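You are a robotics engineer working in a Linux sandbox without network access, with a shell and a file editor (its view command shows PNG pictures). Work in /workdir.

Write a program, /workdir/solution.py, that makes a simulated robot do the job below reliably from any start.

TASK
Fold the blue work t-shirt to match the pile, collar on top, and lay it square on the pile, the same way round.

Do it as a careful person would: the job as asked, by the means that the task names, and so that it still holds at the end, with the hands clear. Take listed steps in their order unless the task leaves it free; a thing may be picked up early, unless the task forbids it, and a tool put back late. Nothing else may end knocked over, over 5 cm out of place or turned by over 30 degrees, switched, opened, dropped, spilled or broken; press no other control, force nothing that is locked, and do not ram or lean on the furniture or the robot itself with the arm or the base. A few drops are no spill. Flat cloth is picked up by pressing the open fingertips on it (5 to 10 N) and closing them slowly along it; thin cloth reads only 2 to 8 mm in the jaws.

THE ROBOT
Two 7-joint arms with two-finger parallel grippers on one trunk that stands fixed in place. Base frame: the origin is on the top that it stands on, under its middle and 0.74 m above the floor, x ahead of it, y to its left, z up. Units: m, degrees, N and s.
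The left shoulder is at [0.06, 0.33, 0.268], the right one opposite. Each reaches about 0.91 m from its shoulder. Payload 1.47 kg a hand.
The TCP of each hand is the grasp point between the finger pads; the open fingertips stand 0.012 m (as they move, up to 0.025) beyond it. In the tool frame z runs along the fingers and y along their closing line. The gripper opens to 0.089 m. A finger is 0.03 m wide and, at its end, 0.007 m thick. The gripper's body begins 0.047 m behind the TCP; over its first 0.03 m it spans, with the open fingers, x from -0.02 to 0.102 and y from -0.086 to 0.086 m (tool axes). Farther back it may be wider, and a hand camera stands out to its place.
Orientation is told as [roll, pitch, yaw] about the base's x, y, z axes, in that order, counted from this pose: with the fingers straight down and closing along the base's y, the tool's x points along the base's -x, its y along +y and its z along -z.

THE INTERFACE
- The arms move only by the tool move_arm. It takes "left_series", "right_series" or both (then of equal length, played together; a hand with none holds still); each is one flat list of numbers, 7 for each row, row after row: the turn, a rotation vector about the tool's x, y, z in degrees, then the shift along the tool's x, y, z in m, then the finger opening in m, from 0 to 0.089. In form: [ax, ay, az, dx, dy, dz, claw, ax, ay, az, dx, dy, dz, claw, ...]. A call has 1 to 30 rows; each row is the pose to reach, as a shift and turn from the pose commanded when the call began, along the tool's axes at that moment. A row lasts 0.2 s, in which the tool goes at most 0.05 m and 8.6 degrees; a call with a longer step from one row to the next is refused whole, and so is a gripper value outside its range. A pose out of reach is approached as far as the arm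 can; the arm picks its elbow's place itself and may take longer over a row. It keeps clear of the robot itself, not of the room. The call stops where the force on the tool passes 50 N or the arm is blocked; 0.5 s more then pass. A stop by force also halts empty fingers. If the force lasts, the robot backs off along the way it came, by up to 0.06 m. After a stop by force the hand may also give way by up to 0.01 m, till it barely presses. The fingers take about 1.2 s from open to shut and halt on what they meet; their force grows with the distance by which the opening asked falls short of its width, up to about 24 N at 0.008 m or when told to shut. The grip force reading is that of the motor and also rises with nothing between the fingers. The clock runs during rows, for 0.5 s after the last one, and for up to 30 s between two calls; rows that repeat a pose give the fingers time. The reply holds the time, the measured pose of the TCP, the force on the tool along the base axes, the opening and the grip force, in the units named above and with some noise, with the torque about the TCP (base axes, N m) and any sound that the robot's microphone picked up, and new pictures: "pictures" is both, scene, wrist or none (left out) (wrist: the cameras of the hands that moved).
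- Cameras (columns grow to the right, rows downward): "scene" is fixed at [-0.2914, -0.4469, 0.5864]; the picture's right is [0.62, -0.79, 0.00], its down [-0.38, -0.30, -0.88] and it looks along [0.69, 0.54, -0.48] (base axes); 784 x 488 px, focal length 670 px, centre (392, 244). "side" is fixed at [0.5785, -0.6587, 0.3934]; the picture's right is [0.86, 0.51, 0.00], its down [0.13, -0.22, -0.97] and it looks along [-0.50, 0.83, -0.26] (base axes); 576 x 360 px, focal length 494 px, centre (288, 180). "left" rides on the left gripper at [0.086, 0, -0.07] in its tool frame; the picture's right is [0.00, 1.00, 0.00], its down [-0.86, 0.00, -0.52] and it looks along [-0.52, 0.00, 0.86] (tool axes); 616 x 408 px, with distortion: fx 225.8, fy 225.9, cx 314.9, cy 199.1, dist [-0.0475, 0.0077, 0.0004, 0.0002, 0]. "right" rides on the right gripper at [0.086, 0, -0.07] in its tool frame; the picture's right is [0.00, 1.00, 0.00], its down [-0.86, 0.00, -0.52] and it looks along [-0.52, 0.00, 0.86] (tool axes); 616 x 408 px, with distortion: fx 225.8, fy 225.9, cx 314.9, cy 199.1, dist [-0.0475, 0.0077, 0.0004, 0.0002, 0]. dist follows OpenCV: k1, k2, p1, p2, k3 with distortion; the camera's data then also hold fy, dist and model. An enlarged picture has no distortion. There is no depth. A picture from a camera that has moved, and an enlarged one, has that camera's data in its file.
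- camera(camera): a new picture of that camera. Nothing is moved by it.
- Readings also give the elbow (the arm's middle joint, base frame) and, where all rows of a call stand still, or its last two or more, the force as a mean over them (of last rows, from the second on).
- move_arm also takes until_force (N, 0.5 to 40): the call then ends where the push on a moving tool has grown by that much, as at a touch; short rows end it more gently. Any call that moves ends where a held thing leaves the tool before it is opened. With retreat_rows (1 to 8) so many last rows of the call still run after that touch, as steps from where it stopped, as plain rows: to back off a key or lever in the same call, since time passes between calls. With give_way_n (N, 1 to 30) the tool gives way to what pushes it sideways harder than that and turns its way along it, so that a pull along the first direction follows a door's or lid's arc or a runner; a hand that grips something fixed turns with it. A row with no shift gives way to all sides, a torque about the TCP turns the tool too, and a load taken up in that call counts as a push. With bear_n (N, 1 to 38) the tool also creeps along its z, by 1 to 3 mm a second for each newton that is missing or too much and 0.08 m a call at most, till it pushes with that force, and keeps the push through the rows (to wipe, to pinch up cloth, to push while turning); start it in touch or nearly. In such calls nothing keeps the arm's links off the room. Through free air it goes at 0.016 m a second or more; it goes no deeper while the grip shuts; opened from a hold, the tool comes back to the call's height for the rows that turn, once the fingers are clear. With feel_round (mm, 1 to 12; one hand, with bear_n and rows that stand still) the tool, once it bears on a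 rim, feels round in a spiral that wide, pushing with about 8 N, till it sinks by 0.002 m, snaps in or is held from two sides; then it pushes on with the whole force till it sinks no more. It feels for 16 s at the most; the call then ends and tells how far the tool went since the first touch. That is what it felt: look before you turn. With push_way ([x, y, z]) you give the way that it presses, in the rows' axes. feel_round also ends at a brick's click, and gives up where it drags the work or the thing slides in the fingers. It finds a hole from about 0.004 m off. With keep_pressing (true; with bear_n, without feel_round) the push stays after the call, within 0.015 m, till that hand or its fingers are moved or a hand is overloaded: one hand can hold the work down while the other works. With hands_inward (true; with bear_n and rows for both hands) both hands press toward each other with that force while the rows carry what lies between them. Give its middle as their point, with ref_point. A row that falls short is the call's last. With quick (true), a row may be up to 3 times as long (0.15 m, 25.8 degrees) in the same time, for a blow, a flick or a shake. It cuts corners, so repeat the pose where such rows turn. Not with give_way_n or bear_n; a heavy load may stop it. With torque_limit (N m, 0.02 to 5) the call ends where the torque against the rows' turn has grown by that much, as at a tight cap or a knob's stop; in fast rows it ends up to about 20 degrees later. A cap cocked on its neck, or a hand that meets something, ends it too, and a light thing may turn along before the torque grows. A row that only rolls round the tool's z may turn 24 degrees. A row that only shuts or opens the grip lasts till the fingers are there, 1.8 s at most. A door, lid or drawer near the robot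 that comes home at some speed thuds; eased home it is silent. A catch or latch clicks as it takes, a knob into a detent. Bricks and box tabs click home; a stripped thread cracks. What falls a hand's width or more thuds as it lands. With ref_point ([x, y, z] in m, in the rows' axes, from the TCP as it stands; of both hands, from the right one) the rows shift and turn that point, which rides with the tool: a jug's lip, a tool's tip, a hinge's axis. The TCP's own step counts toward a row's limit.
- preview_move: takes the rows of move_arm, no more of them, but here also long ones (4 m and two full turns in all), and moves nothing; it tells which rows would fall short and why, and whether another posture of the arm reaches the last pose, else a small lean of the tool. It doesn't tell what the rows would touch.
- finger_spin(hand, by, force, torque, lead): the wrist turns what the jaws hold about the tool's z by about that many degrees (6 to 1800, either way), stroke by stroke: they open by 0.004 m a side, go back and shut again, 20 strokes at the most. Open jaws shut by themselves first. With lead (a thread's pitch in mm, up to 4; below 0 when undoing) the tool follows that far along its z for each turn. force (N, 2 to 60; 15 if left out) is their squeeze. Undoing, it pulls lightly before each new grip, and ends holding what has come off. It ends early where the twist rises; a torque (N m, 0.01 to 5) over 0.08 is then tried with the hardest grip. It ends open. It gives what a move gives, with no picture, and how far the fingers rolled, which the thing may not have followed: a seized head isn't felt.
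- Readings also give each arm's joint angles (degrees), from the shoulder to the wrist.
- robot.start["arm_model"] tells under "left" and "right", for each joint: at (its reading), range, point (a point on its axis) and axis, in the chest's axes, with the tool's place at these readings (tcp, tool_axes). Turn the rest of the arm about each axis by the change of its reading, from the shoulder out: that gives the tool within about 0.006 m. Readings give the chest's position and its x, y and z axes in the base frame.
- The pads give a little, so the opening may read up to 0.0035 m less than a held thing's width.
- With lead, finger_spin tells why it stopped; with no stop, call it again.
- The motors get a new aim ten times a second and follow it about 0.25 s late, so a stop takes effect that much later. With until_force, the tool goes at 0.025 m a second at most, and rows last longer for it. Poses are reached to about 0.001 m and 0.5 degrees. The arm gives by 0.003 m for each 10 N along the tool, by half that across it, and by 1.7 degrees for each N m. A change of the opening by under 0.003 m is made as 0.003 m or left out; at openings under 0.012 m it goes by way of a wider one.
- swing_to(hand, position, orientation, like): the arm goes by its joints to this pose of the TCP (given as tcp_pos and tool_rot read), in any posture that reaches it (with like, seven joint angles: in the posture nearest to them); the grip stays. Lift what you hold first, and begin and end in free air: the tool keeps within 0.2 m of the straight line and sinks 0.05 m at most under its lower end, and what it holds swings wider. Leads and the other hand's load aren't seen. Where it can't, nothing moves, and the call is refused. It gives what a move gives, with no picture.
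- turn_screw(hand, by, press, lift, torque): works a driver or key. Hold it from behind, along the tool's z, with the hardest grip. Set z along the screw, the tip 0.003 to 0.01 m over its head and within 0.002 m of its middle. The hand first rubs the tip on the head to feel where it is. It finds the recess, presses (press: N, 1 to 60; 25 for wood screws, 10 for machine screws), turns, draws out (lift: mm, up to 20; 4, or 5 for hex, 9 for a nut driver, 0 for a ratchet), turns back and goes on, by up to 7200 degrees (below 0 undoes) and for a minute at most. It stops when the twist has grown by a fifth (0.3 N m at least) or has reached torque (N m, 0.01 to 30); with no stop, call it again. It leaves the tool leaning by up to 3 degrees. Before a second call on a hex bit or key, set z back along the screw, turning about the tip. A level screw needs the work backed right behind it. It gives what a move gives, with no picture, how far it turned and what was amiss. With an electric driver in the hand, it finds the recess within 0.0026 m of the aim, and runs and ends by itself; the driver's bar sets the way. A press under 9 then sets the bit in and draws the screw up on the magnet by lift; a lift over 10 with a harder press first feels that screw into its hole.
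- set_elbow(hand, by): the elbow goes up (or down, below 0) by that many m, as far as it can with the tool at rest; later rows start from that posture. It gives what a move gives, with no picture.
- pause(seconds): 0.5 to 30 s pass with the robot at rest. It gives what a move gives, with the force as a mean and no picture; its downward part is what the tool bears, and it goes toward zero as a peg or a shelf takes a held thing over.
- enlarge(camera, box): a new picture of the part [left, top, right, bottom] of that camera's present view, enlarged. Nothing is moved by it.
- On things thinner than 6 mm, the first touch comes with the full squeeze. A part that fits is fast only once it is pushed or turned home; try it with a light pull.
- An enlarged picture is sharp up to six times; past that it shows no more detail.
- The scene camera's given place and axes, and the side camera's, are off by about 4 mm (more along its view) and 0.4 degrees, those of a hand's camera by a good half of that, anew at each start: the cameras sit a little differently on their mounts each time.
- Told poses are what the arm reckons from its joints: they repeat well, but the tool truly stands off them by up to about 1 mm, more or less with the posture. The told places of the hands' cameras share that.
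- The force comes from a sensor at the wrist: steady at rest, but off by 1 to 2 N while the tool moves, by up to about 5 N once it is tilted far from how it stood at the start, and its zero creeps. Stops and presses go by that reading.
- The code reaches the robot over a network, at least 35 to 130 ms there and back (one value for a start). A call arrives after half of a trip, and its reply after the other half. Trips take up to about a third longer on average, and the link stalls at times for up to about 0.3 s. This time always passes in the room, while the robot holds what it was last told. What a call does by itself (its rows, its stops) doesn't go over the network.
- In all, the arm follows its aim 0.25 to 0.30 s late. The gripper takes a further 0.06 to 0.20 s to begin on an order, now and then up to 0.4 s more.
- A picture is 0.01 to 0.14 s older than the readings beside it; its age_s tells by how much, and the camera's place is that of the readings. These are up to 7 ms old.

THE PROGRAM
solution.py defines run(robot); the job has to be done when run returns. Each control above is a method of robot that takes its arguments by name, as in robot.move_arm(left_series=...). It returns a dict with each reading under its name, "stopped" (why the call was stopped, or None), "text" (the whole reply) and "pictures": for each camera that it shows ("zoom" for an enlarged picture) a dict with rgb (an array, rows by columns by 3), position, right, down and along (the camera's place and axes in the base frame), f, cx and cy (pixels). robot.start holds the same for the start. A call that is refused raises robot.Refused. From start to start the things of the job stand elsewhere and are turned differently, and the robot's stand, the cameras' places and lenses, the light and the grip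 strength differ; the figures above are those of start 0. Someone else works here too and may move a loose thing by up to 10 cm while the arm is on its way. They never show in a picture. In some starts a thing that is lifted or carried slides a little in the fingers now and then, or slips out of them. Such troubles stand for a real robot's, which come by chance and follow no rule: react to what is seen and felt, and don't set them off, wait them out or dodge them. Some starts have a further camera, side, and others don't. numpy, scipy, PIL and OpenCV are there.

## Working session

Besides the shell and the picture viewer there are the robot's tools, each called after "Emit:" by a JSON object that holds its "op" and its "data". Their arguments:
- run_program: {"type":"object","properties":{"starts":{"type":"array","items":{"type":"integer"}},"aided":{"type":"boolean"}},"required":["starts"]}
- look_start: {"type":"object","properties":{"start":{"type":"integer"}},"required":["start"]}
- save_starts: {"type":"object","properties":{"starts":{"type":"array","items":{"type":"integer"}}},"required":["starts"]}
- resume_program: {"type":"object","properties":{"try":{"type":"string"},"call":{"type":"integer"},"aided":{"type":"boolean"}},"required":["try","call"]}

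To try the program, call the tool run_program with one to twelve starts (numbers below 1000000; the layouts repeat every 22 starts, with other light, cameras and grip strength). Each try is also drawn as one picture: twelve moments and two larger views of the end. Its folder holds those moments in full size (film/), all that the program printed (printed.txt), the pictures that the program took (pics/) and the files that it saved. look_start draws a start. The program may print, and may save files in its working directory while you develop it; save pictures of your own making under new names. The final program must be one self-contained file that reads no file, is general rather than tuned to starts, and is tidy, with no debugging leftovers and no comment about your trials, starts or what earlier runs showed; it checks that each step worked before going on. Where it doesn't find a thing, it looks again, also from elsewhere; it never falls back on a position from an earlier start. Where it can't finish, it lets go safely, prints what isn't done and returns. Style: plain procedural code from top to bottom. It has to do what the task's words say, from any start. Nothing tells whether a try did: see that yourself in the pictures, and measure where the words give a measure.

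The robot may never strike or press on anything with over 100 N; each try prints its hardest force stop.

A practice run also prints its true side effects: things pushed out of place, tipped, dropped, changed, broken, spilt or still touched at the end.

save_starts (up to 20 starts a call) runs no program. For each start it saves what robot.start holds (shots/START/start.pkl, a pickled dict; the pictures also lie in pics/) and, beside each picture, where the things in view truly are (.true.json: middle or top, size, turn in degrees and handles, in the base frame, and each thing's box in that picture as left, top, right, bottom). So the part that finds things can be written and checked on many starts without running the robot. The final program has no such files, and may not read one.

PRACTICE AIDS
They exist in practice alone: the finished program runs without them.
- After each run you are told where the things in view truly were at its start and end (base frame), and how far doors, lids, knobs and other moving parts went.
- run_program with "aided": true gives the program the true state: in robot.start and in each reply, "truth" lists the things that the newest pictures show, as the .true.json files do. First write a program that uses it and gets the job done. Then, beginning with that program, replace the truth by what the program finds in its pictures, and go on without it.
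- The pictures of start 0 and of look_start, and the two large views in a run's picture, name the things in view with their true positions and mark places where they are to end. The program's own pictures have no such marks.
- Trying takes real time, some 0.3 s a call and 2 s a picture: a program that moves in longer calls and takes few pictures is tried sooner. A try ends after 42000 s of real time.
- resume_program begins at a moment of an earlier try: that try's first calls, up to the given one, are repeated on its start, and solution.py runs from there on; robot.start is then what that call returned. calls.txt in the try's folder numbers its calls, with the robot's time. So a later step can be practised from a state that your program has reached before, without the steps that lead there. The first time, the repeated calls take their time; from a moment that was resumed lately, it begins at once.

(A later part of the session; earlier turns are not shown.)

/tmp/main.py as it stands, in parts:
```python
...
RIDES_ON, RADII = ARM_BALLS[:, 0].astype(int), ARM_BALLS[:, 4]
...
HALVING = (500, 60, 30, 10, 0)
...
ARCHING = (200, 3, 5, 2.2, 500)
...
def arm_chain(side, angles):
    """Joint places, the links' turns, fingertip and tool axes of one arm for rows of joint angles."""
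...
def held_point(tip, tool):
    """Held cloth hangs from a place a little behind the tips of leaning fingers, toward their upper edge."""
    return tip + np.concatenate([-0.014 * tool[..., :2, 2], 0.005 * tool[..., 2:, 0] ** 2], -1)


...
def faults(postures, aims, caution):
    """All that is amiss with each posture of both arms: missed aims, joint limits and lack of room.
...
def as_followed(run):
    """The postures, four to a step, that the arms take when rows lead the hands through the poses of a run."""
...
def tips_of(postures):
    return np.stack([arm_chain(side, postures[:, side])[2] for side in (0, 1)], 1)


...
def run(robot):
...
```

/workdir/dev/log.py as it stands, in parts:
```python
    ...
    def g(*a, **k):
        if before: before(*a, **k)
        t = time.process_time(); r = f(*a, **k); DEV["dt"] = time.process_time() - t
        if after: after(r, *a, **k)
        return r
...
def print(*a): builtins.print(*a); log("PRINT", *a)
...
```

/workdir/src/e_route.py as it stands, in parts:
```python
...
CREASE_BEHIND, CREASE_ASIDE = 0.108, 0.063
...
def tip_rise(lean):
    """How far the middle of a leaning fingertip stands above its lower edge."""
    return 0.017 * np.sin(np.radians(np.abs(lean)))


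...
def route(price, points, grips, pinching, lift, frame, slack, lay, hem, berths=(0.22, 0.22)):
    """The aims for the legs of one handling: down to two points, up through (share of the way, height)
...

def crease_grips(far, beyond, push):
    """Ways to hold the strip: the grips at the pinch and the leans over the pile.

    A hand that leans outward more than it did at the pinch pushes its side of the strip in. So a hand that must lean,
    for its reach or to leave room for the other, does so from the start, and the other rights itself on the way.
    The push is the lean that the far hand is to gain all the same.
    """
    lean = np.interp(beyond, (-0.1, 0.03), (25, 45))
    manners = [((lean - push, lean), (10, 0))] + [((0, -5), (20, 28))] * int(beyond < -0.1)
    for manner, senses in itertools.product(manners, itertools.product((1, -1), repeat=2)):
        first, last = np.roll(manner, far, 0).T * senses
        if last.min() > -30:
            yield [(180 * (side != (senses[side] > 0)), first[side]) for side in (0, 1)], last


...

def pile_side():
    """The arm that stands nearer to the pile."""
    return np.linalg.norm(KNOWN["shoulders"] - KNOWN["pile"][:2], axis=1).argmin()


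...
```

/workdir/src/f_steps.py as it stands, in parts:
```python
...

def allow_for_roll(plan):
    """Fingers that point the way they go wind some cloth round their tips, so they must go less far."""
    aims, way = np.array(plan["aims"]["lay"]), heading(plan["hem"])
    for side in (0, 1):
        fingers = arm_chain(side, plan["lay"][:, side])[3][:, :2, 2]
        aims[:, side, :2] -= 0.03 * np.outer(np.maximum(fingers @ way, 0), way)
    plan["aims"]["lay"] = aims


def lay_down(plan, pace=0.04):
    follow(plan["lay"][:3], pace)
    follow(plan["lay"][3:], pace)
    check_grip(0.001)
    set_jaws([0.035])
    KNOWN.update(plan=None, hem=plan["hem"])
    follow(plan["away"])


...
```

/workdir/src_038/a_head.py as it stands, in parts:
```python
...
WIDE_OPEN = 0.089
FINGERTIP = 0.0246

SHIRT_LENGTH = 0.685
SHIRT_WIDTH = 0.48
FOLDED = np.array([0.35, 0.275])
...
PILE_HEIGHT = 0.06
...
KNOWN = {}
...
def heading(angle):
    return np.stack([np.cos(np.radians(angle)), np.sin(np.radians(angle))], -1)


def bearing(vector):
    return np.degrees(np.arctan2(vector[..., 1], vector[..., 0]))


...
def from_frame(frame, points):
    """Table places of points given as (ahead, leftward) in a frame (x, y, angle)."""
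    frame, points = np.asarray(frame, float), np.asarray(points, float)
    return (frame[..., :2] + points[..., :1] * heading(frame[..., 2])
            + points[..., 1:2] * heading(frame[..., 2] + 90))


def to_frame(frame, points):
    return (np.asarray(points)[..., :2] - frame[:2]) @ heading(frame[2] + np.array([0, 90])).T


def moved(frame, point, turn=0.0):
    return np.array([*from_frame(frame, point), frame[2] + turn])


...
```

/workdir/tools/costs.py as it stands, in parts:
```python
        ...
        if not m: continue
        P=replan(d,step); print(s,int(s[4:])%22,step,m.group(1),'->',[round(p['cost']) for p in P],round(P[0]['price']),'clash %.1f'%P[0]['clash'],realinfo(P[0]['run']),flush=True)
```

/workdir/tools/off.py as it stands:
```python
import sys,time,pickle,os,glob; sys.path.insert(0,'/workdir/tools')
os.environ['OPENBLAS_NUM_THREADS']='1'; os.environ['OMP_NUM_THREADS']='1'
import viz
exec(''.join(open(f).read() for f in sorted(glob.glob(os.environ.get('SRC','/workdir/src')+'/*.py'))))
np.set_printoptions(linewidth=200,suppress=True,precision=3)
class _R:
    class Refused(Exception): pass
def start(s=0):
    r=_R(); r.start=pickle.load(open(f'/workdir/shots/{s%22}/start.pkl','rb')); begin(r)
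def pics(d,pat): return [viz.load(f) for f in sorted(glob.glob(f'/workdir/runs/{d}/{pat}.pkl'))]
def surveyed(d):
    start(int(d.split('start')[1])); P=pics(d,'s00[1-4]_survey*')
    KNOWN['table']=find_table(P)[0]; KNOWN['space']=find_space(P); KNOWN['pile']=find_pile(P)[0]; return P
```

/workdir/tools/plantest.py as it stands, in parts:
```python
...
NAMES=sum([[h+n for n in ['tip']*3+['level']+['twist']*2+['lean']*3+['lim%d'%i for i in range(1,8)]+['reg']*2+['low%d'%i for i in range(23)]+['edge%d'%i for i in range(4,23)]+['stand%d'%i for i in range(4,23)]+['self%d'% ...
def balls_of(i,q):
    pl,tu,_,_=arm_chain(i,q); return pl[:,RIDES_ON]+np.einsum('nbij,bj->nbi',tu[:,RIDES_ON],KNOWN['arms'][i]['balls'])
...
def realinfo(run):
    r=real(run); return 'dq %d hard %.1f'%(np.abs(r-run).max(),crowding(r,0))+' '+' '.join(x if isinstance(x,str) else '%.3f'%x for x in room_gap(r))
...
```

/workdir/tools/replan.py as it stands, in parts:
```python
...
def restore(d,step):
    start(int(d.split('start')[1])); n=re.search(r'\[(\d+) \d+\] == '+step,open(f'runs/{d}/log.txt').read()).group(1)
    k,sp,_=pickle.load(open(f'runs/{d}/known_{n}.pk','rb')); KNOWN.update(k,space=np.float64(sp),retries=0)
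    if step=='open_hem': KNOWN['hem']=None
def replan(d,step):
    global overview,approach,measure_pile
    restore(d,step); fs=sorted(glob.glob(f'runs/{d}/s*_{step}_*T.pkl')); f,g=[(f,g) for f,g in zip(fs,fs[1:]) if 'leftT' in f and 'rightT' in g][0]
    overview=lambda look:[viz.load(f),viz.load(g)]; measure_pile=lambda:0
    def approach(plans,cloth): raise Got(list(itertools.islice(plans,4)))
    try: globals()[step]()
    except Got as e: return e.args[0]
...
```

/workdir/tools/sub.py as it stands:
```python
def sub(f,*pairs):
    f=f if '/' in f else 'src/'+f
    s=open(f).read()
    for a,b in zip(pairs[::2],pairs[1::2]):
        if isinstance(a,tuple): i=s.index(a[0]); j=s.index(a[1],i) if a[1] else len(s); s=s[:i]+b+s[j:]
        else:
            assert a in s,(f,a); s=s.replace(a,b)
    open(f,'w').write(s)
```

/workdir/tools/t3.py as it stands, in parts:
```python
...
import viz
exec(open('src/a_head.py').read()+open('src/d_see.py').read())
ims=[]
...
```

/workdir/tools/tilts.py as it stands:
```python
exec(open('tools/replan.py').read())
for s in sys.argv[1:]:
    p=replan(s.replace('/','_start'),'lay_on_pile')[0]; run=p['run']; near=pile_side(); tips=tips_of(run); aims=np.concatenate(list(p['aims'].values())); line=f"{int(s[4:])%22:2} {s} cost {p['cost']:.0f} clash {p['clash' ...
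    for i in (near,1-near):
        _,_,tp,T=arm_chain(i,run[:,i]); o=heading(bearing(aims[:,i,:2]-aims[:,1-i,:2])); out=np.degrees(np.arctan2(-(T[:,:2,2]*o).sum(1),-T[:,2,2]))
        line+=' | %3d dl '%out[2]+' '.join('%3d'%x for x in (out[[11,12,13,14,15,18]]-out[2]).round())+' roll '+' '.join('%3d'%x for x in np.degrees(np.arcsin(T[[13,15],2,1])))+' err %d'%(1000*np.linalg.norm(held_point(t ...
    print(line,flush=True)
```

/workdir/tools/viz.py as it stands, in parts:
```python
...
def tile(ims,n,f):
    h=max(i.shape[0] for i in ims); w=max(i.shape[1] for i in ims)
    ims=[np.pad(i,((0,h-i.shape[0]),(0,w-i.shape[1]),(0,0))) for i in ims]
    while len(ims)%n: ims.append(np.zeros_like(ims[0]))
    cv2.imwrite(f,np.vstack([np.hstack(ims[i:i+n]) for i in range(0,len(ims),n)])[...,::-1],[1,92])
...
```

```bash
cd /workdir && python3 - <<'E'
import sys; sys.path.insert(0,'tools')
from sub import sub
sub('e_route.py',('def crease_grips','def pile_side'),'''def crease_grips(far, beyond, ease):
    """Ways to hold the strip: the grips at the pinch and the leans over the pile.

    A hand that leans outward more than it did at the pinch pushes its side of the strip in. So a hand that must lean,
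    for its reach or to leave room for the other, does so from the start, and the other rights itself on the way.
    """
    lean = np.interp(beyond, (-0.1, 0.025), (25, 45))
    manners = [((lean - 25 * ease, lean), (10, 0))] + [((0, -5), (20, 28))] * int(beyond < -0.1)
    for manner, senses in itertools.product(manners, itertools.product((1, -1), repeat=2)):
        first, last = np.roll(manner, far, 0).T * senses
        if last.min() > -30:
            yield [(180 * (side != (senses[side] > 0)), first[side]) for side in (0, 1)], last


def pile_routes(crease, ease=0.0):
    """Routes onto the pile from the frame in the middle of the strip's crease.

    The collar is let down beyond the pile, as far as the arms allow, and is drawn smooth over the pile's edge.
    The hands twist the strip into one arch for that. Where the pile's middle is beyond the reach of the far hand,
    it holds the strip nearer to the edge. The strip drifts toward a far hand that leans or holds wide, so both hands
    keep to the other side; where they can't, the far hand dips, which swings the collar away from it.
    With more ease, up to 1, less is asked of the arms.
    """
    pile, far = KNOWN["pile"], 1 - pile_side()
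    (ahead, aside), (near_ahead, near_aside) = to_frame(pile, KNOWN["shoulders"][[far, 1 - far]])
    beyond = abs(aside) - reach_left(abs(ahead) + 0.16, 0.025)
    wider = np.clip(beyond - CREASE_ASIDE, 0, 0.022)
    holds, gap = np.sign(aside) * np.roll([CREASE_ASIDE + wider, -CREASE_ASIDE], far), abs(aside) - CREASE_ASIDE - wider
    touch = np.clip(ahead + reach_left(min(gap, abs(aside) - beyond), 0.33), 0.155, 0.215 - 0.05 * ease)
    if near_ahead > 0:
        touch = min(touch, max(near_ahead + (0.095 if abs(near_aside) > FOLDED[1] / 2 else -0.12), 0.155))
    lift = [(0, 0.2), (0.08, 0.37), (0.28, 0.425), (0.48, 0.425), (0.67, 0.425), (0.84, 0.425)]
    way = [(0.006 - touch, 0.355), (-touch, 0.33), (0.028 - touch, 0.27), (0.02 - touch / 2, 0.21), (0.025, 0.15),
           (0.08, 0.1), (0.11, 0.06), (0.132, 0.04), (0.15, 0.025)]
    lay = [(along, PILE_HEIGHT + height, np.ptp(holds) + 0.01) for along, height in way]
    drift = np.interp(beyond, (-0.15, 0), (-0.005, 0.003)) + 0.6 * wider
    routes = []
    for grips, leans in crease_grips(far, beyond, ease):
        routes.append(route(0, from_frame(crease, np.c_[[0, 0], holds]), grips, HALVING, lift,
                            moved(pile, (0, holds.mean()), 180), np.ptp(holds) - 0.01, lay, pile[2] + 180, (0.26, 0.16)))
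        legs = routes[-1]["aims"]
        for aims, (along, height) in zip(legs["lift"][-1:] + legs["apart"] + legs["lay"], way[:1] + way):
            wanted = drift * np.interp(height, (0.025, 0.1), (0.4, 1))
            shift = min(wanted, reach_left(ahead + along, height) - gap)
            dip = max(drift + gap - reach_left(ahead - touch, 0.33), 0) / 3 * np.interp(height, (0.04, 0.27), (0, 1))
            aims[:, :2] -= shift * heading(pile[2] + 90 * np.sign(aside))
            aims[:, 2] += tip_rise(leans) - tip_rise(aims[:, 4]) - dip * np.sign(holds * aside)
            aims[:, 3] += 22 * (1 - ease) * np.sign(holds) * np.interp(height, (0.1, 0.27), (0, 1))
            aims[:, 4], aims[:, 5:] = leans, ARCHING
    return routes


def reach_left(across, height):
    """How far a hand reaches one way when it is that far from its shoulder the other way, and that high over the pile."""
    return np.sqrt(max(REACH ** 2 - across ** 2 - (PILE_HEIGHT + height - KNOWN["chest"][2]) ** 2, 0))


''')
sub('a_head.py','FINGERTIP = 0.0246\n','FINGERTIP = 0.0246\nREACH = 0.914\n')
sub('f_steps.py',('def allow_for_roll','def lay_down'),'''def fingers_in(plan, leg):
    """The way each hand's fingers point at each posture of a leg, as seen from above."""
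    return np.stack([arm_chain(side, plan[leg][:, side])[3][:, :2, 2] for side in (0, 1)], 1)


def allow_for_leans(plan):
    """Fit the way over the pile to how the hands will lean there.

    Fingers that point the way they go wind some cloth round their tips, so they must go less far. Fingers that have
    tilted toward the near hand since the pinch, more than the arch needs, swing the collar to that side.
    """
    near, tilts = pile_side(), []
    for leg, count in ("down", 2), ("lay", 4):
        aims = np.array(plan["aims"][leg])
        across = heading(bearing(aims[0, near] - aims[0, 1 - near]))
        tilts.append(np.degrees(np.arcsin(fingers_in(plan, leg)[:count] @ across)).sum(1).mean())
    way = heading(plan["hem"])
    aims[..., :2] -= 0.03 * np.maximum(fingers_in(plan, "lay") @ way, 0)[..., None] * way
    aims[:5, :, :2] -= np.clip(0.0006 * (tilts[1] - tilts[0] - 10), -0.012, 0.012) * across
    plan["aims"]["lay"] = aims


''','allow_for_roll','allow_for_leans')
E
cat >> tools/tilts.py <<'E'
    if 'allow_for_leans' in globals():
        a=np.array(p['aims']['lay']); allow_for_leans(p); g=lambda a:np.round(1000*to_frame(KNOWN['pile'],a)).astype(int)
        print('       post %+d'%(g(p['aims']['lay'])[0,0,1]-g(a)[0,0,1]),'touch',g(a)[0,0,0],'near',g(a)[:,near,1],'far',g(a)[:,1-near,1],'dz',np.round(1000*(a[:,near,2]-a[:,1-near,2])).astype(int),realinfo(run),flush=True)
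E
(python3 tools/tilts.py 039/154 039/160 039/186 039/159 039/171 039/161 038/146 > /tmp/o1 2>&1 &) ; python3 tools/tilts.py 039/166 039/173 039/175 038/148 038/169 038/156 036/111 037/135 > /tmp/o2 2>&1; sleep 20; cat /tmp/o1 /tmp/o2
```

```text
 0 039/154 cost 46 clash 1.8 |  10 dl  -4  -4  -8  -9 -10 -12 roll  -2  -5 err 0 |  37 dl  18  13  10  10  11  18 roll   0   0 err 0
       post -5 touch 215 near [80 80 80 80 80 76 74 72] far [-71 -71 -71 -71 -71 -75 -77 -79] dz [-12 -12 -12 -12 -12 -12 -12 -12] dq 8 hard 1.5 0.031 0.163 body 0.036 arms 0.010
 6 039/160 cost 26 clash 0.0 |   8 dl   1  -2  -3  -7  -7  -7 roll -10  -1 err 0 |  40 dl  14   7   5   6   8  16 roll   0   0 err 0
       post +0 touch 215 near [81 81 81 81 81 77 75 73] far [-72 -72 -72 -72 -72 -76 -78 -80] dz [-12 -12 -12 -12 -12 -12 -12 -12] dq 2 hard 0.0 0.036 0.163 body 0.053 arms 0.015
10 039/186 cost 42 clash 0.0 |   9 dl  10  11   6   3   0  -6 roll -24  -7 err 1 |  46 dl   5  -1  -8  -8  -5  -2 roll   9   0 err 1
       post +12 touch 172 near [71 71 71 71 71 70 70 69] far [-65 -65 -65 -65 -65 -66 -66 -67] dz [-12 -12 -12 -12 -12 -12 -12 -12] dq 11 hard 0.0 0.024 0.174 body 0.019 arms 0.014
 5 039/159 cost 19 clash 0.0 |  10 dl -14 -12 -11 -10 -10  -9 roll   0   0 err 0 |  45 dl  26  23  10   1  -2  -2 roll   0   0 err 0
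       post -7 touch 179 near [39 64 84 84 84 79 76 74] far [-119  -94  -74  -74  -74  -79  -82  -84] dz [ 18  18  10   3  -4  -9 -12 -12] dq 1 hard 0.0 0.050 0.222 body 0.101 arms 0.018
17 039/171 cost 36 clash 0.0 |  10 dl -15 -16 -13  -9  -5   9 roll   0 -16 err 0 |  44 dl  30  25  10   2  -3 -14 roll   0  -5 err 1
       post -9 touch 181 near [58 79 84 84 84 79 76 74] far [-100  -79  -74  -74  -74  -79  -82  -84] dz [  6   6   1  -4  -7 -10 -12 -12] dq 4 hard 0.0 0.036 0.294 body 0.025 arms 0.021
 7 039/161 cost 47 clash 0.0 |  10 dl -14 -12  -5   3   5   7 roll   2  15 err 0 |  44 dl  30  20   7  -1  -7  -4 roll   0 -10 err 2
       post -4 touch 186 near [68 80 80 80 80 76 74 73] far [-83 -71 -71 -71 -71 -75 -77 -78] dz [ -4  -4  -6  -8 -10 -11 -12 -12] dq 2 hard 0.0 0.036 0.278 body 0.022 arms 0.021
14 038/146 cost 14 clash 0.0 |  20 dl  -1   0   1   3   6  -1 roll   1   0 err 2 |  -4 dl   3  -2  -2  -1   0   1 roll   0   0 err 0
       post +7 touch 185 near [63 63 63 63 63 65 65 66] far [-73 -73 -73 -73 -73 -71 -71 -70] dz [6 6 6 6 6 6 6 6] dq 1 hard 0.0 0.036 0.058 body 0.065 arms 0.015
12 039/166 cost 21 clash 0.0 |  10 dl  -1   0  -4  -8  -9 -11 roll   0   0 err 0 |  45 dl  26  14   4   0  -1   0 roll   0   0 err 0
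       post +0 touch 215 near [71 71 71 71 71 70 70 69] far [-65 -65 -65 -65 -65 -66 -66 -67] dz [-12 -12 -12 -12 -12 -12 -12 -12] dq 2 hard 0.0 0.051 0.223 body 0.104 arms 0.025
19 039/173 cost 38 clash 0.0 |   8 dl -26 -27 -28 -16 -11 -10 roll  -2   1 err 0 |  46 dl  27  13   3  -1  -1  -2 roll   0   1 err 1
       post -12 touch 193 near [68 71 71 71 71 70 70 69] far [-68 -65 -65 -65 -65 -66 -66 -67] dz [-10 -10 -11 -11 -11 -12 -12 -12] dq 7 hard 0.0 0.141 0.075 body 0.029 arms 0.016
21 039/175 cost 27 clash 0.0 |   8 dl -28 -33 -31 -21 -13  -9 roll  -2   2 err 0 |  46 dl  12   6   2  -1  -2  -2 roll   0   0 err 0
       post -12 touch 215 near [71 71 71 71 71 70 70 69] far [-65 -65 -65 -65 -65 -66 -66 -67] dz [-12 -12 -12 -12 -12 -12 -12 -12] dq 9 hard 0.0 0.088 0.059 body 0.026 arms 0.016
16 038/148 cost 25 clash 0.0 |   9 dl  -1   0  -3  -7  -8  -9 roll  -1   0 err 0 |  45 dl   2  -2  -3  -1   0   0 roll   0   0 err 0
       post +4 touch 215 near [70 70 70 70 70 69 69 69] far [-66 -66 -66 -66 -66 -67 -67 -67] dz [-11 -11 -11 -11 -11 -11 -11 -11] dq 5 hard 0.0 0.085 0.275 body 0.115 arms 0.010
15 038/169 cost 10 clash 0.0 |  10 dl -17 -16 -11 -11 -10 -12 roll   0   0 err 0 |  40 dl  13   6   0  -3  -2  -1 roll   0   0 err 0
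       post -2 touch 215 near [71 71 71 71 71 70 70 69] far [-65 -65 -65 -65 -65 -66 -66 -67] dz [-11 -11 -11 -11 -11 -11 -11 -11] dq 1 hard 0.0 0.075 0.228 body 0.033 arms 0.018
 2 038/156 cost 64 clash 0.0 |  11 dl -15 -12  -5   3   5   4 roll   3  12 err 2 |  45 dl  29  16   2  -5  -4   8 roll   0 -22 err 5
       post -2 touch 210 near [68 71 71 71 71 70 70 69] far [-68 -65 -65 -65 -65 -66 -66 -67] dz [-10 -10 -11 -11 -11 -12 -12 -12] dq 5 hard 0.0 0.036 0.285 body 0.018 arms 0.017
 1 036/111 cost 19 clash 0.0 |  10 dl  -8  -6  -7 -10 -11 -13 roll   0   0 err 0 |  44 dl  26  15   6   3   2   4 roll   0   0 err 0
       post -4 touch 215 near [71 71 71 71 71 70 70 69] far [-65 -65 -65 -65 -65 -66 -66 -67] dz [-12 -12 -12 -12 -12 -12 -12 -12] dq 5 hard 0.0 0.037 0.224 body 0.060 arms 0.018
 3 037/135 cost 12 clash 0.0 |  20 dl  -7  -6  -4  -1   3   2 roll   2   0 err 0 |  -4 dl   5   0  -2  -2  -1   0 roll   0   0 err 0
       post +4 touch 190 near [63 63 63 63 63 65 65 66] far [-73 -73 -73 -73 -73 -71 -71 -70] dz [6 6 6 6 6 6 6 6] dq 2 hard 0.0 0.037 0.057 body 0.064 arms 0.015
```

```bash
cd /workdir && python3 - <<'E'
import sys; sys.path.insert(0,'tools')
from sub import sub
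sub('e_route.py','reach_left(min(gap, abs(aside) - beyond), 0.33)','reach_left(gap - wider, 0.33)')
E
cat > /tmp/c.py <<'E'
exec(open('tools/replan.py').read())
for s in sys.argv[1:]:
  for p in replan(s.replace('/','_start'),'lay_on_pile'):
    tk=as_followed(p['run']); F=faults(tk,np.zeros((len(tk),2,10)),0)**2; k=F.sum(1).argmax(); j=np.argsort(-F[k])[:2]
    print(s,round(p['cost']),'clash %.1f'%p['clash'],'at',k/4,[(NAMES[i],round(F[k,i],1)) for i in j],*tk[k].round(),realinfo(p['run']),*tips_of(tk)[k])
E
(python3 /tmp/c.py 039/154 039/171 > /tmp/o1 2>&1 &); python3 /tmp/c.py 039/176 039/161; sleep 10; cat /tmp/o1; grep -A16 '== lay_on_pile' runs/039_start154/log.txt | tail -7 | cut -c1-200;  grep -B3 -A4 'taut' runs/039_start154/log.txt | tail -8 | cut -c1-200
```

```text
039/176 45 clash 0.0 at 0.0 [('Ltip', np.float64(0.0)), ('Ltip', np.float64(0.0))] [  33.   44.   14.   67.   17.   85. -141.] [ 26. -38.   7. 166.  21.  45.  24.] dq 9 hard 0.0 0.024 0.163 body 0.041 arms 0.013 [ 0.43  -0.146  0.146] [ 0.292 -0.144  0.126]
039/176 63 clash 4.5 at 18.0 [('Rlow6', np.float64(3.3)), ('Rlim2', np.float64(1.1))] [ 64.  80.  21.  35.  14.  15. -46.] [  73. -118.  -58.  122. -102.  140.  -85.] dq 9 hard 2.9 0.030 0.163 body 0.044 arms 0.013 [ 0.339 -0.527  0.094] [ 0.33  -0.668  0.085]
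039/176 123 clash 12.9 at 18.0 [('Rlow6', np.float64(7.3)), ('Rlim2', np.float64(5.6))] [ 73.  79.  -3.  35.  53.  15. -63.] [  76. -121.  -56.  124. -107.  144.  -86.] dq 12 hard 9.7 0.027 0.156 body 0.035 arms 0.011 [ 0.34  -0.527  0.094] [ 0.33  -0.668  0.085]
039/176 179 clash 21.2 at 18.0 [('Rlow6', np.float64(12.4)), ('Rlim2', np.float64(8.7))] [ 79.  80. -21.  34.  74.  18. -68.] [  79. -122.  -59.  130. -120.  150.  -89.] dq 13 hard 18.0 0.024 0.147 body 0.023 arms 0.001 [ 0.339 -0.526  0.094] [ 0.329 -0.67   0.085]
039/161 46 clash 0.0 at 0.0 [('Ltip', np.float64(0.0)), ('Ltip', np.float64(0.0))] [  36.    7.  -10.  120.    7.   59. -159.] [ 90.   9. -17. 128. -62.  48. 123.] dq 1 hard 0.0 0.036 0.279 body 0.023 arms 0.021 [0.462 0.108 0.132] [0.332 0.112 0.139]
039/161 53 clash 0.0 at 0.0 [('Ltip', np.float64(0.0)), ('Ltip', np.float64(0.0))] [ 41.   8. -15. 119.   9.  60.  19.] [ 92.   9. -18. 128. -62.  48. 123.] dq 2 hard 0.0 0.035 0.279 body 0.022 arms 0.022 [0.461 0.108 0.132] [0.332 0.112 0.139]
039/161 53 clash 0.0 at 0.0 [('Ltip', np.float64(0.0)), ('Ltip', np.float64(0.0))] [  40.    7.  -14.  120.    8.   59. -160.] [ 92.   9. -19. 127. -59.  47. 120.] dq 5 hard 0.0 0.036 0.279 body 0.022 arms 0.020 [0.462 0.108 0.132] [0.332 0.112 0.139]
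039/161 65 clash 0.0 at 0.0 [('Ltip', np.float64(0.0)), ('Ltip', np.float64(0.0))] [  42.    7.  -15.  121.    6.   55. -153.] [ 87.   7. -19. 125. -35.  43.  75.] dq 20 hard 0.0 0.036 0.283 body 0.022 arms 0.017 [0.469 0.105 0.127] [0.325 0.115 0.145]
[94 294]   !! preview_move every row is in reach 
[94 294]   shortfall 0.0
[97 298]  at [ 0.429 -0.148  0.015] [ 0.297 -0.146  0.01 ] err [0.001 0.001] dq [9. 1.] out [36. 10.] w [70. 70.] F [0. 1.]
[98 303]  pinched [ 0.421 -0.152  0.012] [ 0.301 -0.144  0.006] [7.2 8. ]
[99 305]  at [ 0.428 -0.147  0.2  ] [ 0.298 -0.149  0.196] err [0.01  0.005] dq [13.  1.] out [43. 13.] w [6.4 7.6] F [1. 1.]
[100 311]  at [-0.026 -0.513  0.417] [-0.029 -0.63   0.425] err [0.005 0.001] dq [11.  6.] out [70.  8.] w [5.6 7.2] F [1. 0.]
[101 315]   stop stopped in row 16 (right hand): the force on the tool change
[99 305]  at [ 0.428 -0.147  0.2  ] [ 0.298 -0.149  0.196] err [0.01  0.005] dq [13.  1.] out [43. 13.] w [6.4 7.6] F [1. 1.]
[100 311]  at [-0.026 -0.513  0.417] [-0.029 -0.63   0.425] err [0.005 0.001] dq [11.  6.] out [70.  8.] w [5.6 7.2] F [1. 0.]
[101 315]   stop stopped in row 16 (right hand): the force on the tool change
[101 315]  taut 0.131 -> 0.150 lean [72.  9.] w [5.6 7.2] dF [2.5 2.7]
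[104 320]  at [ 0.097 -0.509  0.274] [ 0.092 -0.646  0.277] err [0.001 0.001] dq [ 1. 11.] out [43.  7.] w [5.6 6.8] F [1. 1.]
[107 324]  at [ 0.334 -0.519  0.094] [ 0.329 -0.656  0.085] err [0.001 0.   ] dq [ 3. 12.] out [51.  1.] w [5.2 6.8] F [1. 1.]
[109 327]  at [ 0.337 -0.521  0.191] [ 0.331 -0.657  0.187] err [0.    0.001] dq [ 3. 11.] out [53. -0.] w [34.4 34.8] F [0. 0.]
[109 327]    -> lay_on_pile None
```

```bash
cd /workdir && cut -c1-260 /tmp/o1; python3 - <<'E'
exec(open('/workdir/tools/off.py').read())
start(0); print(KNOWN['arms'][0]['range'].T)
E
```

```text
[[-175. -116. -175.   -3. -175.  -95. -175.]
 [ 175.  118.  175.  181.  175.  178.  175.]]
```

```bash
cd /workdir && sleep 30; cut -c1-260 /tmp/o1
```

```text
039/154 46 clash 1.8 at 18.0 [('Rlow6', np.float64(1.8)), ('Rlim2', np.float64(0.1))] [ 68.  79.  11.  35.  31.  15. -53.] [  71. -116.  -59.  123. -101.  137.  -85.] dq 8 hard 1.5 0.031 0.163 body 0.036 arms 0.010 [ 0.337 -0.528  0.094] [ 0.328 -0.668  0.085]
039/154 62 clash 0.0 at 0.0 [('Ltip', np.float64(0.0)), ('Ltip', np.float64(0.0))] [  14.   14.   37.  121.   10.   23. -124.] [ 20. -46.  27. 172.  22.  38.  33.] dq 9 hard 0.0 0.026 0.164 body 0.032 arms 0.001 [ 0.427 -0.142  0.161] [ 0.292 -0.155  0.114]
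039/154 65 clash 3.0 at 18.0 [('Rlow6', np.float64(2.7)), ('Rlim2', np.float64(0.4))] [ 72.  79.   2.  35.  44.  15. -58.] [  70. -117.  -59.  124. -100.  136.  -86.] dq 8 hard 1.7 0.030 0.161 body 0.046 arms -0.005 [ 0.337 -0.528  0.094] [ 0.328 -0.667  0.085
039/154 73 clash 5.1 at 18.0 [('Rlow6', np.float64(3.8)), ('Rlim2', np.float64(1.4))] [ 75.  79.  -8.  35.  59.  16. -64.] [  73. -118.  -58.  123. -103.  140.  -85.] dq 9 hard 3.4 0.029 0.152 body 0.039 arms 0.011 [ 0.337 -0.527  0.094] [ 0.328 -0.667  0.085]
039/171 32 clash 0.0 at 0.0 [('Ltip', np.float64(0.0)), ('Ltip', np.float64(0.0))] [  28.    5.   -3.  122.    5.   58. -159.] [125.  18. -52. 125. -48.  43. 114.] dq 4 hard 0.0 0.036 0.293 body 0.025 arms 0.018 [0.461 0.125 0.132] [0.325 0.128 0.138]
039/171 34 clash 0.0 at 0.0 [('Ltip', np.float64(0.0)), ('Ltip', np.float64(0.0))] [  42.    7.  -19.  121.    9.   60. -162.] [ 88.  11. -13. 125. -61.  49. 122.] dq 2 hard 0.0 0.036 0.293 body 0.024 arms 0.021 [0.461 0.124 0.132] [0.325 0.127 0.139]
039/171 35 clash 0.0 at 0.0 [('Ltip', np.float64(0.0)), ('Ltip', np.float64(0.0))] [ 33.   6.  -9. 121.   7.  59.  20.] [ 98.  11. -24. 125. -58.  47. 121.] dq 2 hard 0.0 0.036 0.294 body 0.025 arms 0.022 [0.461 0.125 0.132] [0.325 0.128 0.139]
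039/171 37 clash 0.0 at 0.0 [('Ltip', np.float64(0.0)), ('Ltip', np.float64(0.0))] [  16.    6.   10.  122.    3.   58. -156.] [ 72.  11.   6. 125. -67.  53. 127.] dq 2 hard 0.0 0.080 0.295 body 0.025 arms 0.019 [0.461 0.125 0.132] [0.325 0.127 0.139]
```

```bash
cd /workdir && python3 - <<'E'
exec(open('tools/replan.py').read())
restore('039_start154','lay_on_pile')
q=np.array([[68,79,11,35,31,15,-53],[71,-116,-59,123,-101,137,-85.]])
print(np.c_[balls_of(1,q[None,1])[0],RADII][:14]); print(KNOWN['table'],KNOWN['pile'])
E
ls runs/039_start154/film; grep -h -A4 'taut 0.1' runs/039_start176/log.txt runs/039_start160/log.txt runs/039_start186/log.txt runs/036_start110/log.txt | cut -c1-150
```

```text
[[ 0.073 -0.329  0.268  0.057]
 [-0.006 -0.307  0.268  0.064]
 [-0.036 -0.394  0.229  0.064]
 [ 0.028 -0.424  0.22   0.053]
 [ 0.004 -0.492  0.185  0.05 ]
 [-0.008 -0.608  0.183  0.055]
 [ 0.053 -0.592  0.105  0.056]
 [ 0.121 -0.659  0.156  0.057]
 [ 0.088 -0.679  0.205  0.055]
 [ 0.141 -0.671  0.249  0.051]
 [ 0.191 -0.681  0.289  0.042]
 [ 0.239 -0.72   0.328  0.036]
 [ 0.293 -0.712  0.371  0.047]
 [ 0.291 -0.651  0.369  0.047]]
[ 0.138 -0.189 89.5  ] [  0.183  -0.59  177.564]
00_0s.png
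01_24s.png
02_61s.png
03_77s.png
04_93s.png
05_130s.png
06_148s.png
07_209s.png
08_236s.png
09_284s.png
10_320s.png
11_356s.png
[101 306]  taut 0.129 -> 0.149 lean [63.  9.] w [6.9 5.9] dF [1.  1.2]
[104 310]  at [ 0.099 -0.508  0.274] [ 0.093 -0.644  0.276] err [0.001 0.001] dq [1. 8.] out [42.  6.] w [6.9 5.9] F [1. 2.]
[107 314]  at [ 0.338 -0.519  0.095] [ 0.332 -0.657  0.085] err [0.001 0.001] dq [ 2. 13.] out [51.  2.] w [6.9 5.9] F [1. 1.]
[109 318]  at [ 0.339 -0.522  0.19 ] [ 0.334 -0.656  0.186] err [0.001 0.001] dq [ 3. 12.] out [52. -0.] w [34.7 35.3] F [1. 1.]
[109 318]    -> lay_on_pile None
--
[101 300]  taut 0.134 -> 0.153 lean [56. 16.] w [6.5 6.1] dF [2.2 2.5]
[104 304]  at [ 0.11  -0.486  0.275] [ 0.096 -0.626  0.277] err [0.002 0.001] dq [1. 8.] out [39.  7.] w [6.5 6.1] F [2. 1.]
[107 309]  at [ 0.347 -0.514  0.095] [ 0.331 -0.655  0.086] err [0.001 0.001] dq [ 1. 13.] out [52. -2.] w [6.5 6.1] F [3. 1.]
[109 312]  at [ 0.349 -0.515  0.19 ] [ 0.334 -0.654  0.187] err [0.001 0.   ] dq [ 1. 12.] out [53. -2.] w [35.3 35. ] F [3. 1.]
[109 312]    -> lay_on_pile None
--
[101 305]  taut 0.117 -> 0.137 lean [59. 25.] w [6.8 6.5] dF [2.2 1.8]
[104 309]  at [ 0.07  -0.513  0.28 ] [ 0.069 -0.634  0.27 ] err [0.001 0.   ] dq [1. 8.] out [39. 16.] w [6.5 6.5] F [2. 1.]
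[107 313]  at [ 0.289 -0.509  0.096] [ 0.291 -0.634  0.085] err [0.002 0.001] dq [ 3. 10.] out [46.  3.] w [6.8 6.5] F [2. 1.]
[109 316]  at [ 0.289 -0.513  0.193] [ 0.292 -0.634  0.187] err [0.001 0.001] dq [3. 9.] out [48.  0.] w [34.7 34.3] F [2. 0.]
[109 316]    -> lay_on_pile None
--
[101 316]  taut 0.138 -> 0.158 lean [65. 11.] w [6.  6.4] dF [0.8 0.9]
[104 321]  at [ 0.099 -0.507  0.276] [ 0.094 -0.651  0.274] err [0.001 0.001] dq [ 2. 10.] w [6.  6.4] F [1. 1.]
[107 325]  at [ 0.339 -0.519  0.094] [ 0.332 -0.663  0.086] err [0.001 0.001] dq [ 0. 12.] w [6.  6.4] F [1. 1.]
[109 328]  at [ 0.34  -0.521  0.193] [ 0.334 -0.663  0.187] err [0.001 0.   ] dq [ 1. 10.] w [35.2 34.5] F [1. 0.]
[109 328]    -> lay_on_pile None
```

View /workdir/runs/039_start154/film.png

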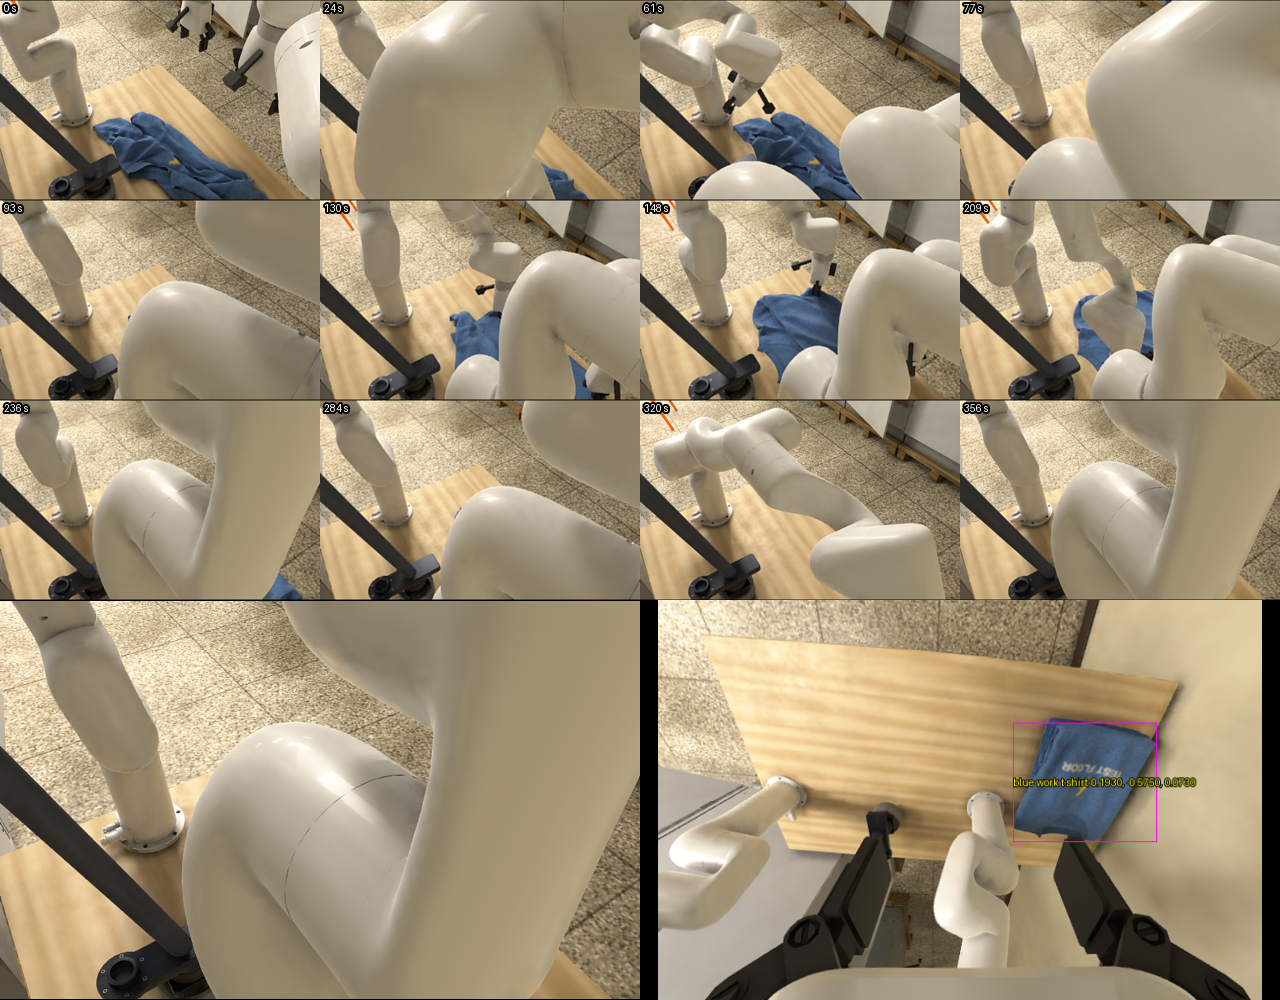

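```bash
cd /workdir && cat > tools/elbows.py <<'E'
# gap between the arms' links and the shirt (a sheet from the hands to the collar, and the pack) during P4, as planned and as followed
exec(open('tools/replan.py').read())
exec(sys.argv[1])
def gaps(run):
    F=KNOWN['pile']; out=[]
    for q,t in zip(run,tips_of(run)):
        a=to_frame(F,t).mean(0)[0]; z=t[:,2].mean(); foot=min(a+np.sqrt(max(.335**2-(z-.07)**2,0))*.6,.18) if a<.18 else a
        line=np.r_[np.linspace((a,z),(foot,.085),15),np.linspace((foot,.085),(max(.18,a),.08),10)]
        P=np.array([(*from_frame(F,(x,y)),h) for x,h in line for y in np.linspace(-.14,.14,11)])
        B=np.concatenate([balls_of(i,q[None,i])[0][1:14] for i in (0,1)]); out.append((np.linalg.norm(B[:,None]-P,axis=-1).min(1)-np.tile(RADII[1:14],2)).min())
    return np.int32(1000*np.array(out))
for s in sys.argv[2:]:
    t=time.time(); P=replan(s.replace('/','_start'),'lay_on_pile'); p=P[0]; run=p['run']; tk=as_followed(run)[::4]
    print(int(s[4:])%22,s,'%ds'%(time.time()-t),[round(q['cost']) for q in P],'clash %.1f'%p['clash'],'dq %d'%np.abs(tk-run).max(),'plan',gaps(run[10:19]),'real',gaps(tk[10:19]),flush=True)
    near=pile_side(); aims=np.concatenate(list(p['aims'].values())); line='      '
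    for i in (near,1-near):
        _,_,tp,T=arm_chain(i,run[:,i]); o=heading(bearing(aims[:,i,:2]-aims[:,1-i,:2])); out=np.degrees(np.arctan2(-(T[:,:2,2]*o).sum(1),-T[:,2,2]))
        line+=' | %3d dl '%out[2]+' '.join('%3d'%x for x in (out[[11,12,13,14,15,18]]-out[2]).round())+' roll '+' '.join('%3d'%x for x in np.degrees(np.arcsin(T[[11,13,15,18],2,1])))+' err %d'%(1000*np.linalg.norm(held_point(tp,T)-aims[:,i,:3],axis=1)[10:19].max())
    print(line,realinfo(run),flush=True)
E
(python3 tools/elbows.py pass 039/154 039/160 039/186 039/171 039/161 038/146 > /tmp/o1 2>&1 &) ; python3 tools/elbows.py pass 039/176 039/182 038/156 039/173 039/175 038/148 038/169 037/135 > /tmp/o2 2>&1; sleep 30; cat /tmp/o1 /tmp/o2
```

```text
0 039/154 65s [46, 62, 65, 73] clash 1.8 dq 8 plan [-20 -19 -19  37  35  14   4   0  -3] real [-26 -33 -25  27  11  -7 -20 -28 -33]
       |  10 dl  -4  -4  -8  -9 -10 -12 roll  -2  -2  -5  -8 err 0 |  37 dl  18  13  10  10  11  18 roll  -1   0   0  -4 err 0 dq 8 hard 1.5 0.031 0.163 body 0.036 arms 0.010
6 039/160 37s [26, 39, 41, 45] clash 0.0 dq 3 plan [-34 -44 -19  60  69  41  22  13   6] real [-33 -42 -18  60  65  32  10  -2 -10]
       |   8 dl   1  -2  -3  -7  -7  -7 roll -10 -10  -1   0 err 0 |  40 dl  14   7   5   6   8  16 roll   0   0   0  -6 err 0 dq 2 hard 0.0 0.036 0.163 body 0.053 arms 0.015
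10 039/186 37s [42, 49, 56, 64] clash 0.0 dq 11 plan [  0   4   2  59 133 165 160 156 147] real [ -9  -7 -11  46 116 131 108  96  87]
       |   9 dl  10  11   6   3   0  -6 roll -16 -24  -7   0 err 1 |  46 dl   5  -1  -8  -8  -5  -2 roll  10   9   0   0 err 1 dq 11 hard 0.0 0.024 0.174 body 0.019 arms 0.014
17 039/171 35s [32, 34, 37, 49] clash 0.0 dq 3 plan [199 199 177 165 173 165 171 175 174] real [200 199 177 166 174 165 171 175 174]
       |  10 dl -14 -14  -9   0   5   9 roll  -2   1  11  12 err 0 |  44 dl  28  25   9  -1  -6 -14 roll   0   0  -2 -24 err 1 dq 1 hard 0.0 0.036 0.292 body 0.025 arms 0.021
7 039/161 35s [46, 55, 56, 61] clash 0.0 dq 4 plan [186 184 165 167 170 157 168 157 142] real [186 184 165 168 170 157 168 158 142]
       |  10 dl -14 -14  -7   3   4   7 roll  -2   1  15  16 err 0 |  44 dl  28  24   6  -5  -9  -4 roll   0   0 -10 -33 err 2 dq 1 hard 0.0 0.036 0.277 body 0.023 arms 0.021
14 038/146 35s [13, 18, 18, 19] clash 0.0 dq 1 plan [ 61  55  76 132 160 161 161 162 164] real [ 60  53  74 131 160 160 161 162 164]
       |  20 dl  -1   0   2   3   6  -1 roll   6   1   0 -18 err 2 |  -4 dl   3  -1  -2  -1   0   1 roll   0   0   0   0 err 0 dq 1 hard 0.0 0.036 0.055 body 0.065 arms 0.015
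0 039/176 33s [45, 63, 123, 179] clash 0.0 dq 10 plan [ -6  -8  -3  68 117  90  71  60  51] real [-17 -17 -16  54  73  40  17   6  -1]
       |  10 dl   1  -2  -7  -9 -10  -9 roll -19 -19  -1   0 err 1 |  37 dl  22  13   8  10  11  19 roll   0   3   0  -4 err 0 dq 9 hard 0.0 0.024 0.163 body 0.041 arms 0.013
6 039/182 35s [24, 40, 45, 111] clash 0.0 dq 3 plan [-42 -42 -23  46  34  14   5   0  -2] real [-39 -41 -21  47  31   8  -4 -12 -18]
       |   8 dl   0  -3  -4  -8  -9 -12 roll  -1  -4  -6  -8 err 1 |  41 dl  12   7   5   6   8  15 roll   0   0   0  -6 err 0 dq 3 hard 0.0 0.037 0.166 body 0.058 arms 0.015
2 038/156 145s [64, 70, 72, 78] clash 0.0 dq 4 plan [157 155 156 165 166 162 142 124 118] real [157 155 157 166 166 162 144 126 119]
       |  11 dl -15 -12  -5   3   5   4 roll  -2   3  12  14 err 2 |  45 dl  29  16   2  -5  -4   8 roll  -1   0 -22 -38 err 5 dq 5 hard 0.0 0.036 0.286 body 0.018 arms 0.017
19 039/173 35s [38, 41, 63, 64] clash 0.0 dq 7 plan [159 158 158 163 166 167 168 169 169] real [159 158 159 164 167 167 168 169 169]
       |   8 dl -26 -27 -28 -16 -11 -10 roll -18  -2   1   0 err 0 |  46 dl  27  13   3   0  -1  -2 roll   0   0   1   0 err 1 dq 7 hard 0.0 0.141 0.074 body 0.029 arms 0.015
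21 039/175 33s [27, 34, 47, 54] clash 0.0 dq 4 plan [156 158 163 168 170 170 171 171 170] real [156 158 164 168 171 170 171 171 170]
       |   8 dl  -6  -5  -7  -9  -9  -9 roll -13  -1   0   0 err 0 |  47 dl  12   4  -2  -3  -2  -3 roll   0   0   0   0 err 0 dq 1 hard 0.0 0.088 0.221 body 0.121 arms 0.014
16 038/148 34s [25, 29, 42, 52] clash 0.0 dq 4 plan [160 165 172 173 171 169 170 170 169] real [160 165 173 173 172 169 170 170 169]
       |   9 dl  -1   0  -3  -7  -8  -9 roll -13  -1   0   0 err 0 |  44 dl   2  -2  -3  -1   0   0 roll   0   0   0   0 err 0 dq 5 hard 0.0 0.084 0.275 body 0.115 arms 0.010
15 038/169 33s [10, 11, 14, 19] clash 0.0 dq 3 plan [163 165 171 175 177 176 176 175 175] real [163 165 171 176 178 177 176 175 175]
       |  10 dl -17 -16 -11 -11 -10 -12 roll   0   0   0  -1 err 0 |  40 dl  13   6   0  -3  -2  -1 roll   0   0   0   0 err 0 dq 1 hard 0.0 0.075 0.228 body 0.033 arms 0.018
3 037/135 35s [12, 15, 16, 23] clash 0.0 dq 2 plan [ 51  45  67 127 158 158 159 159 159] real [ 50  44  66 126 157 158 158 158 159]
       |  20 dl  -7  -6  -4  -1   3   2 roll   5   2   0  -6 err 0 |  -4 dl   5   0  -2  -2  -1   0 roll   0   0   0   0 err 0 dq 2 hard 0.0 0.037 0.057 body 0.064 arms 0.015
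```

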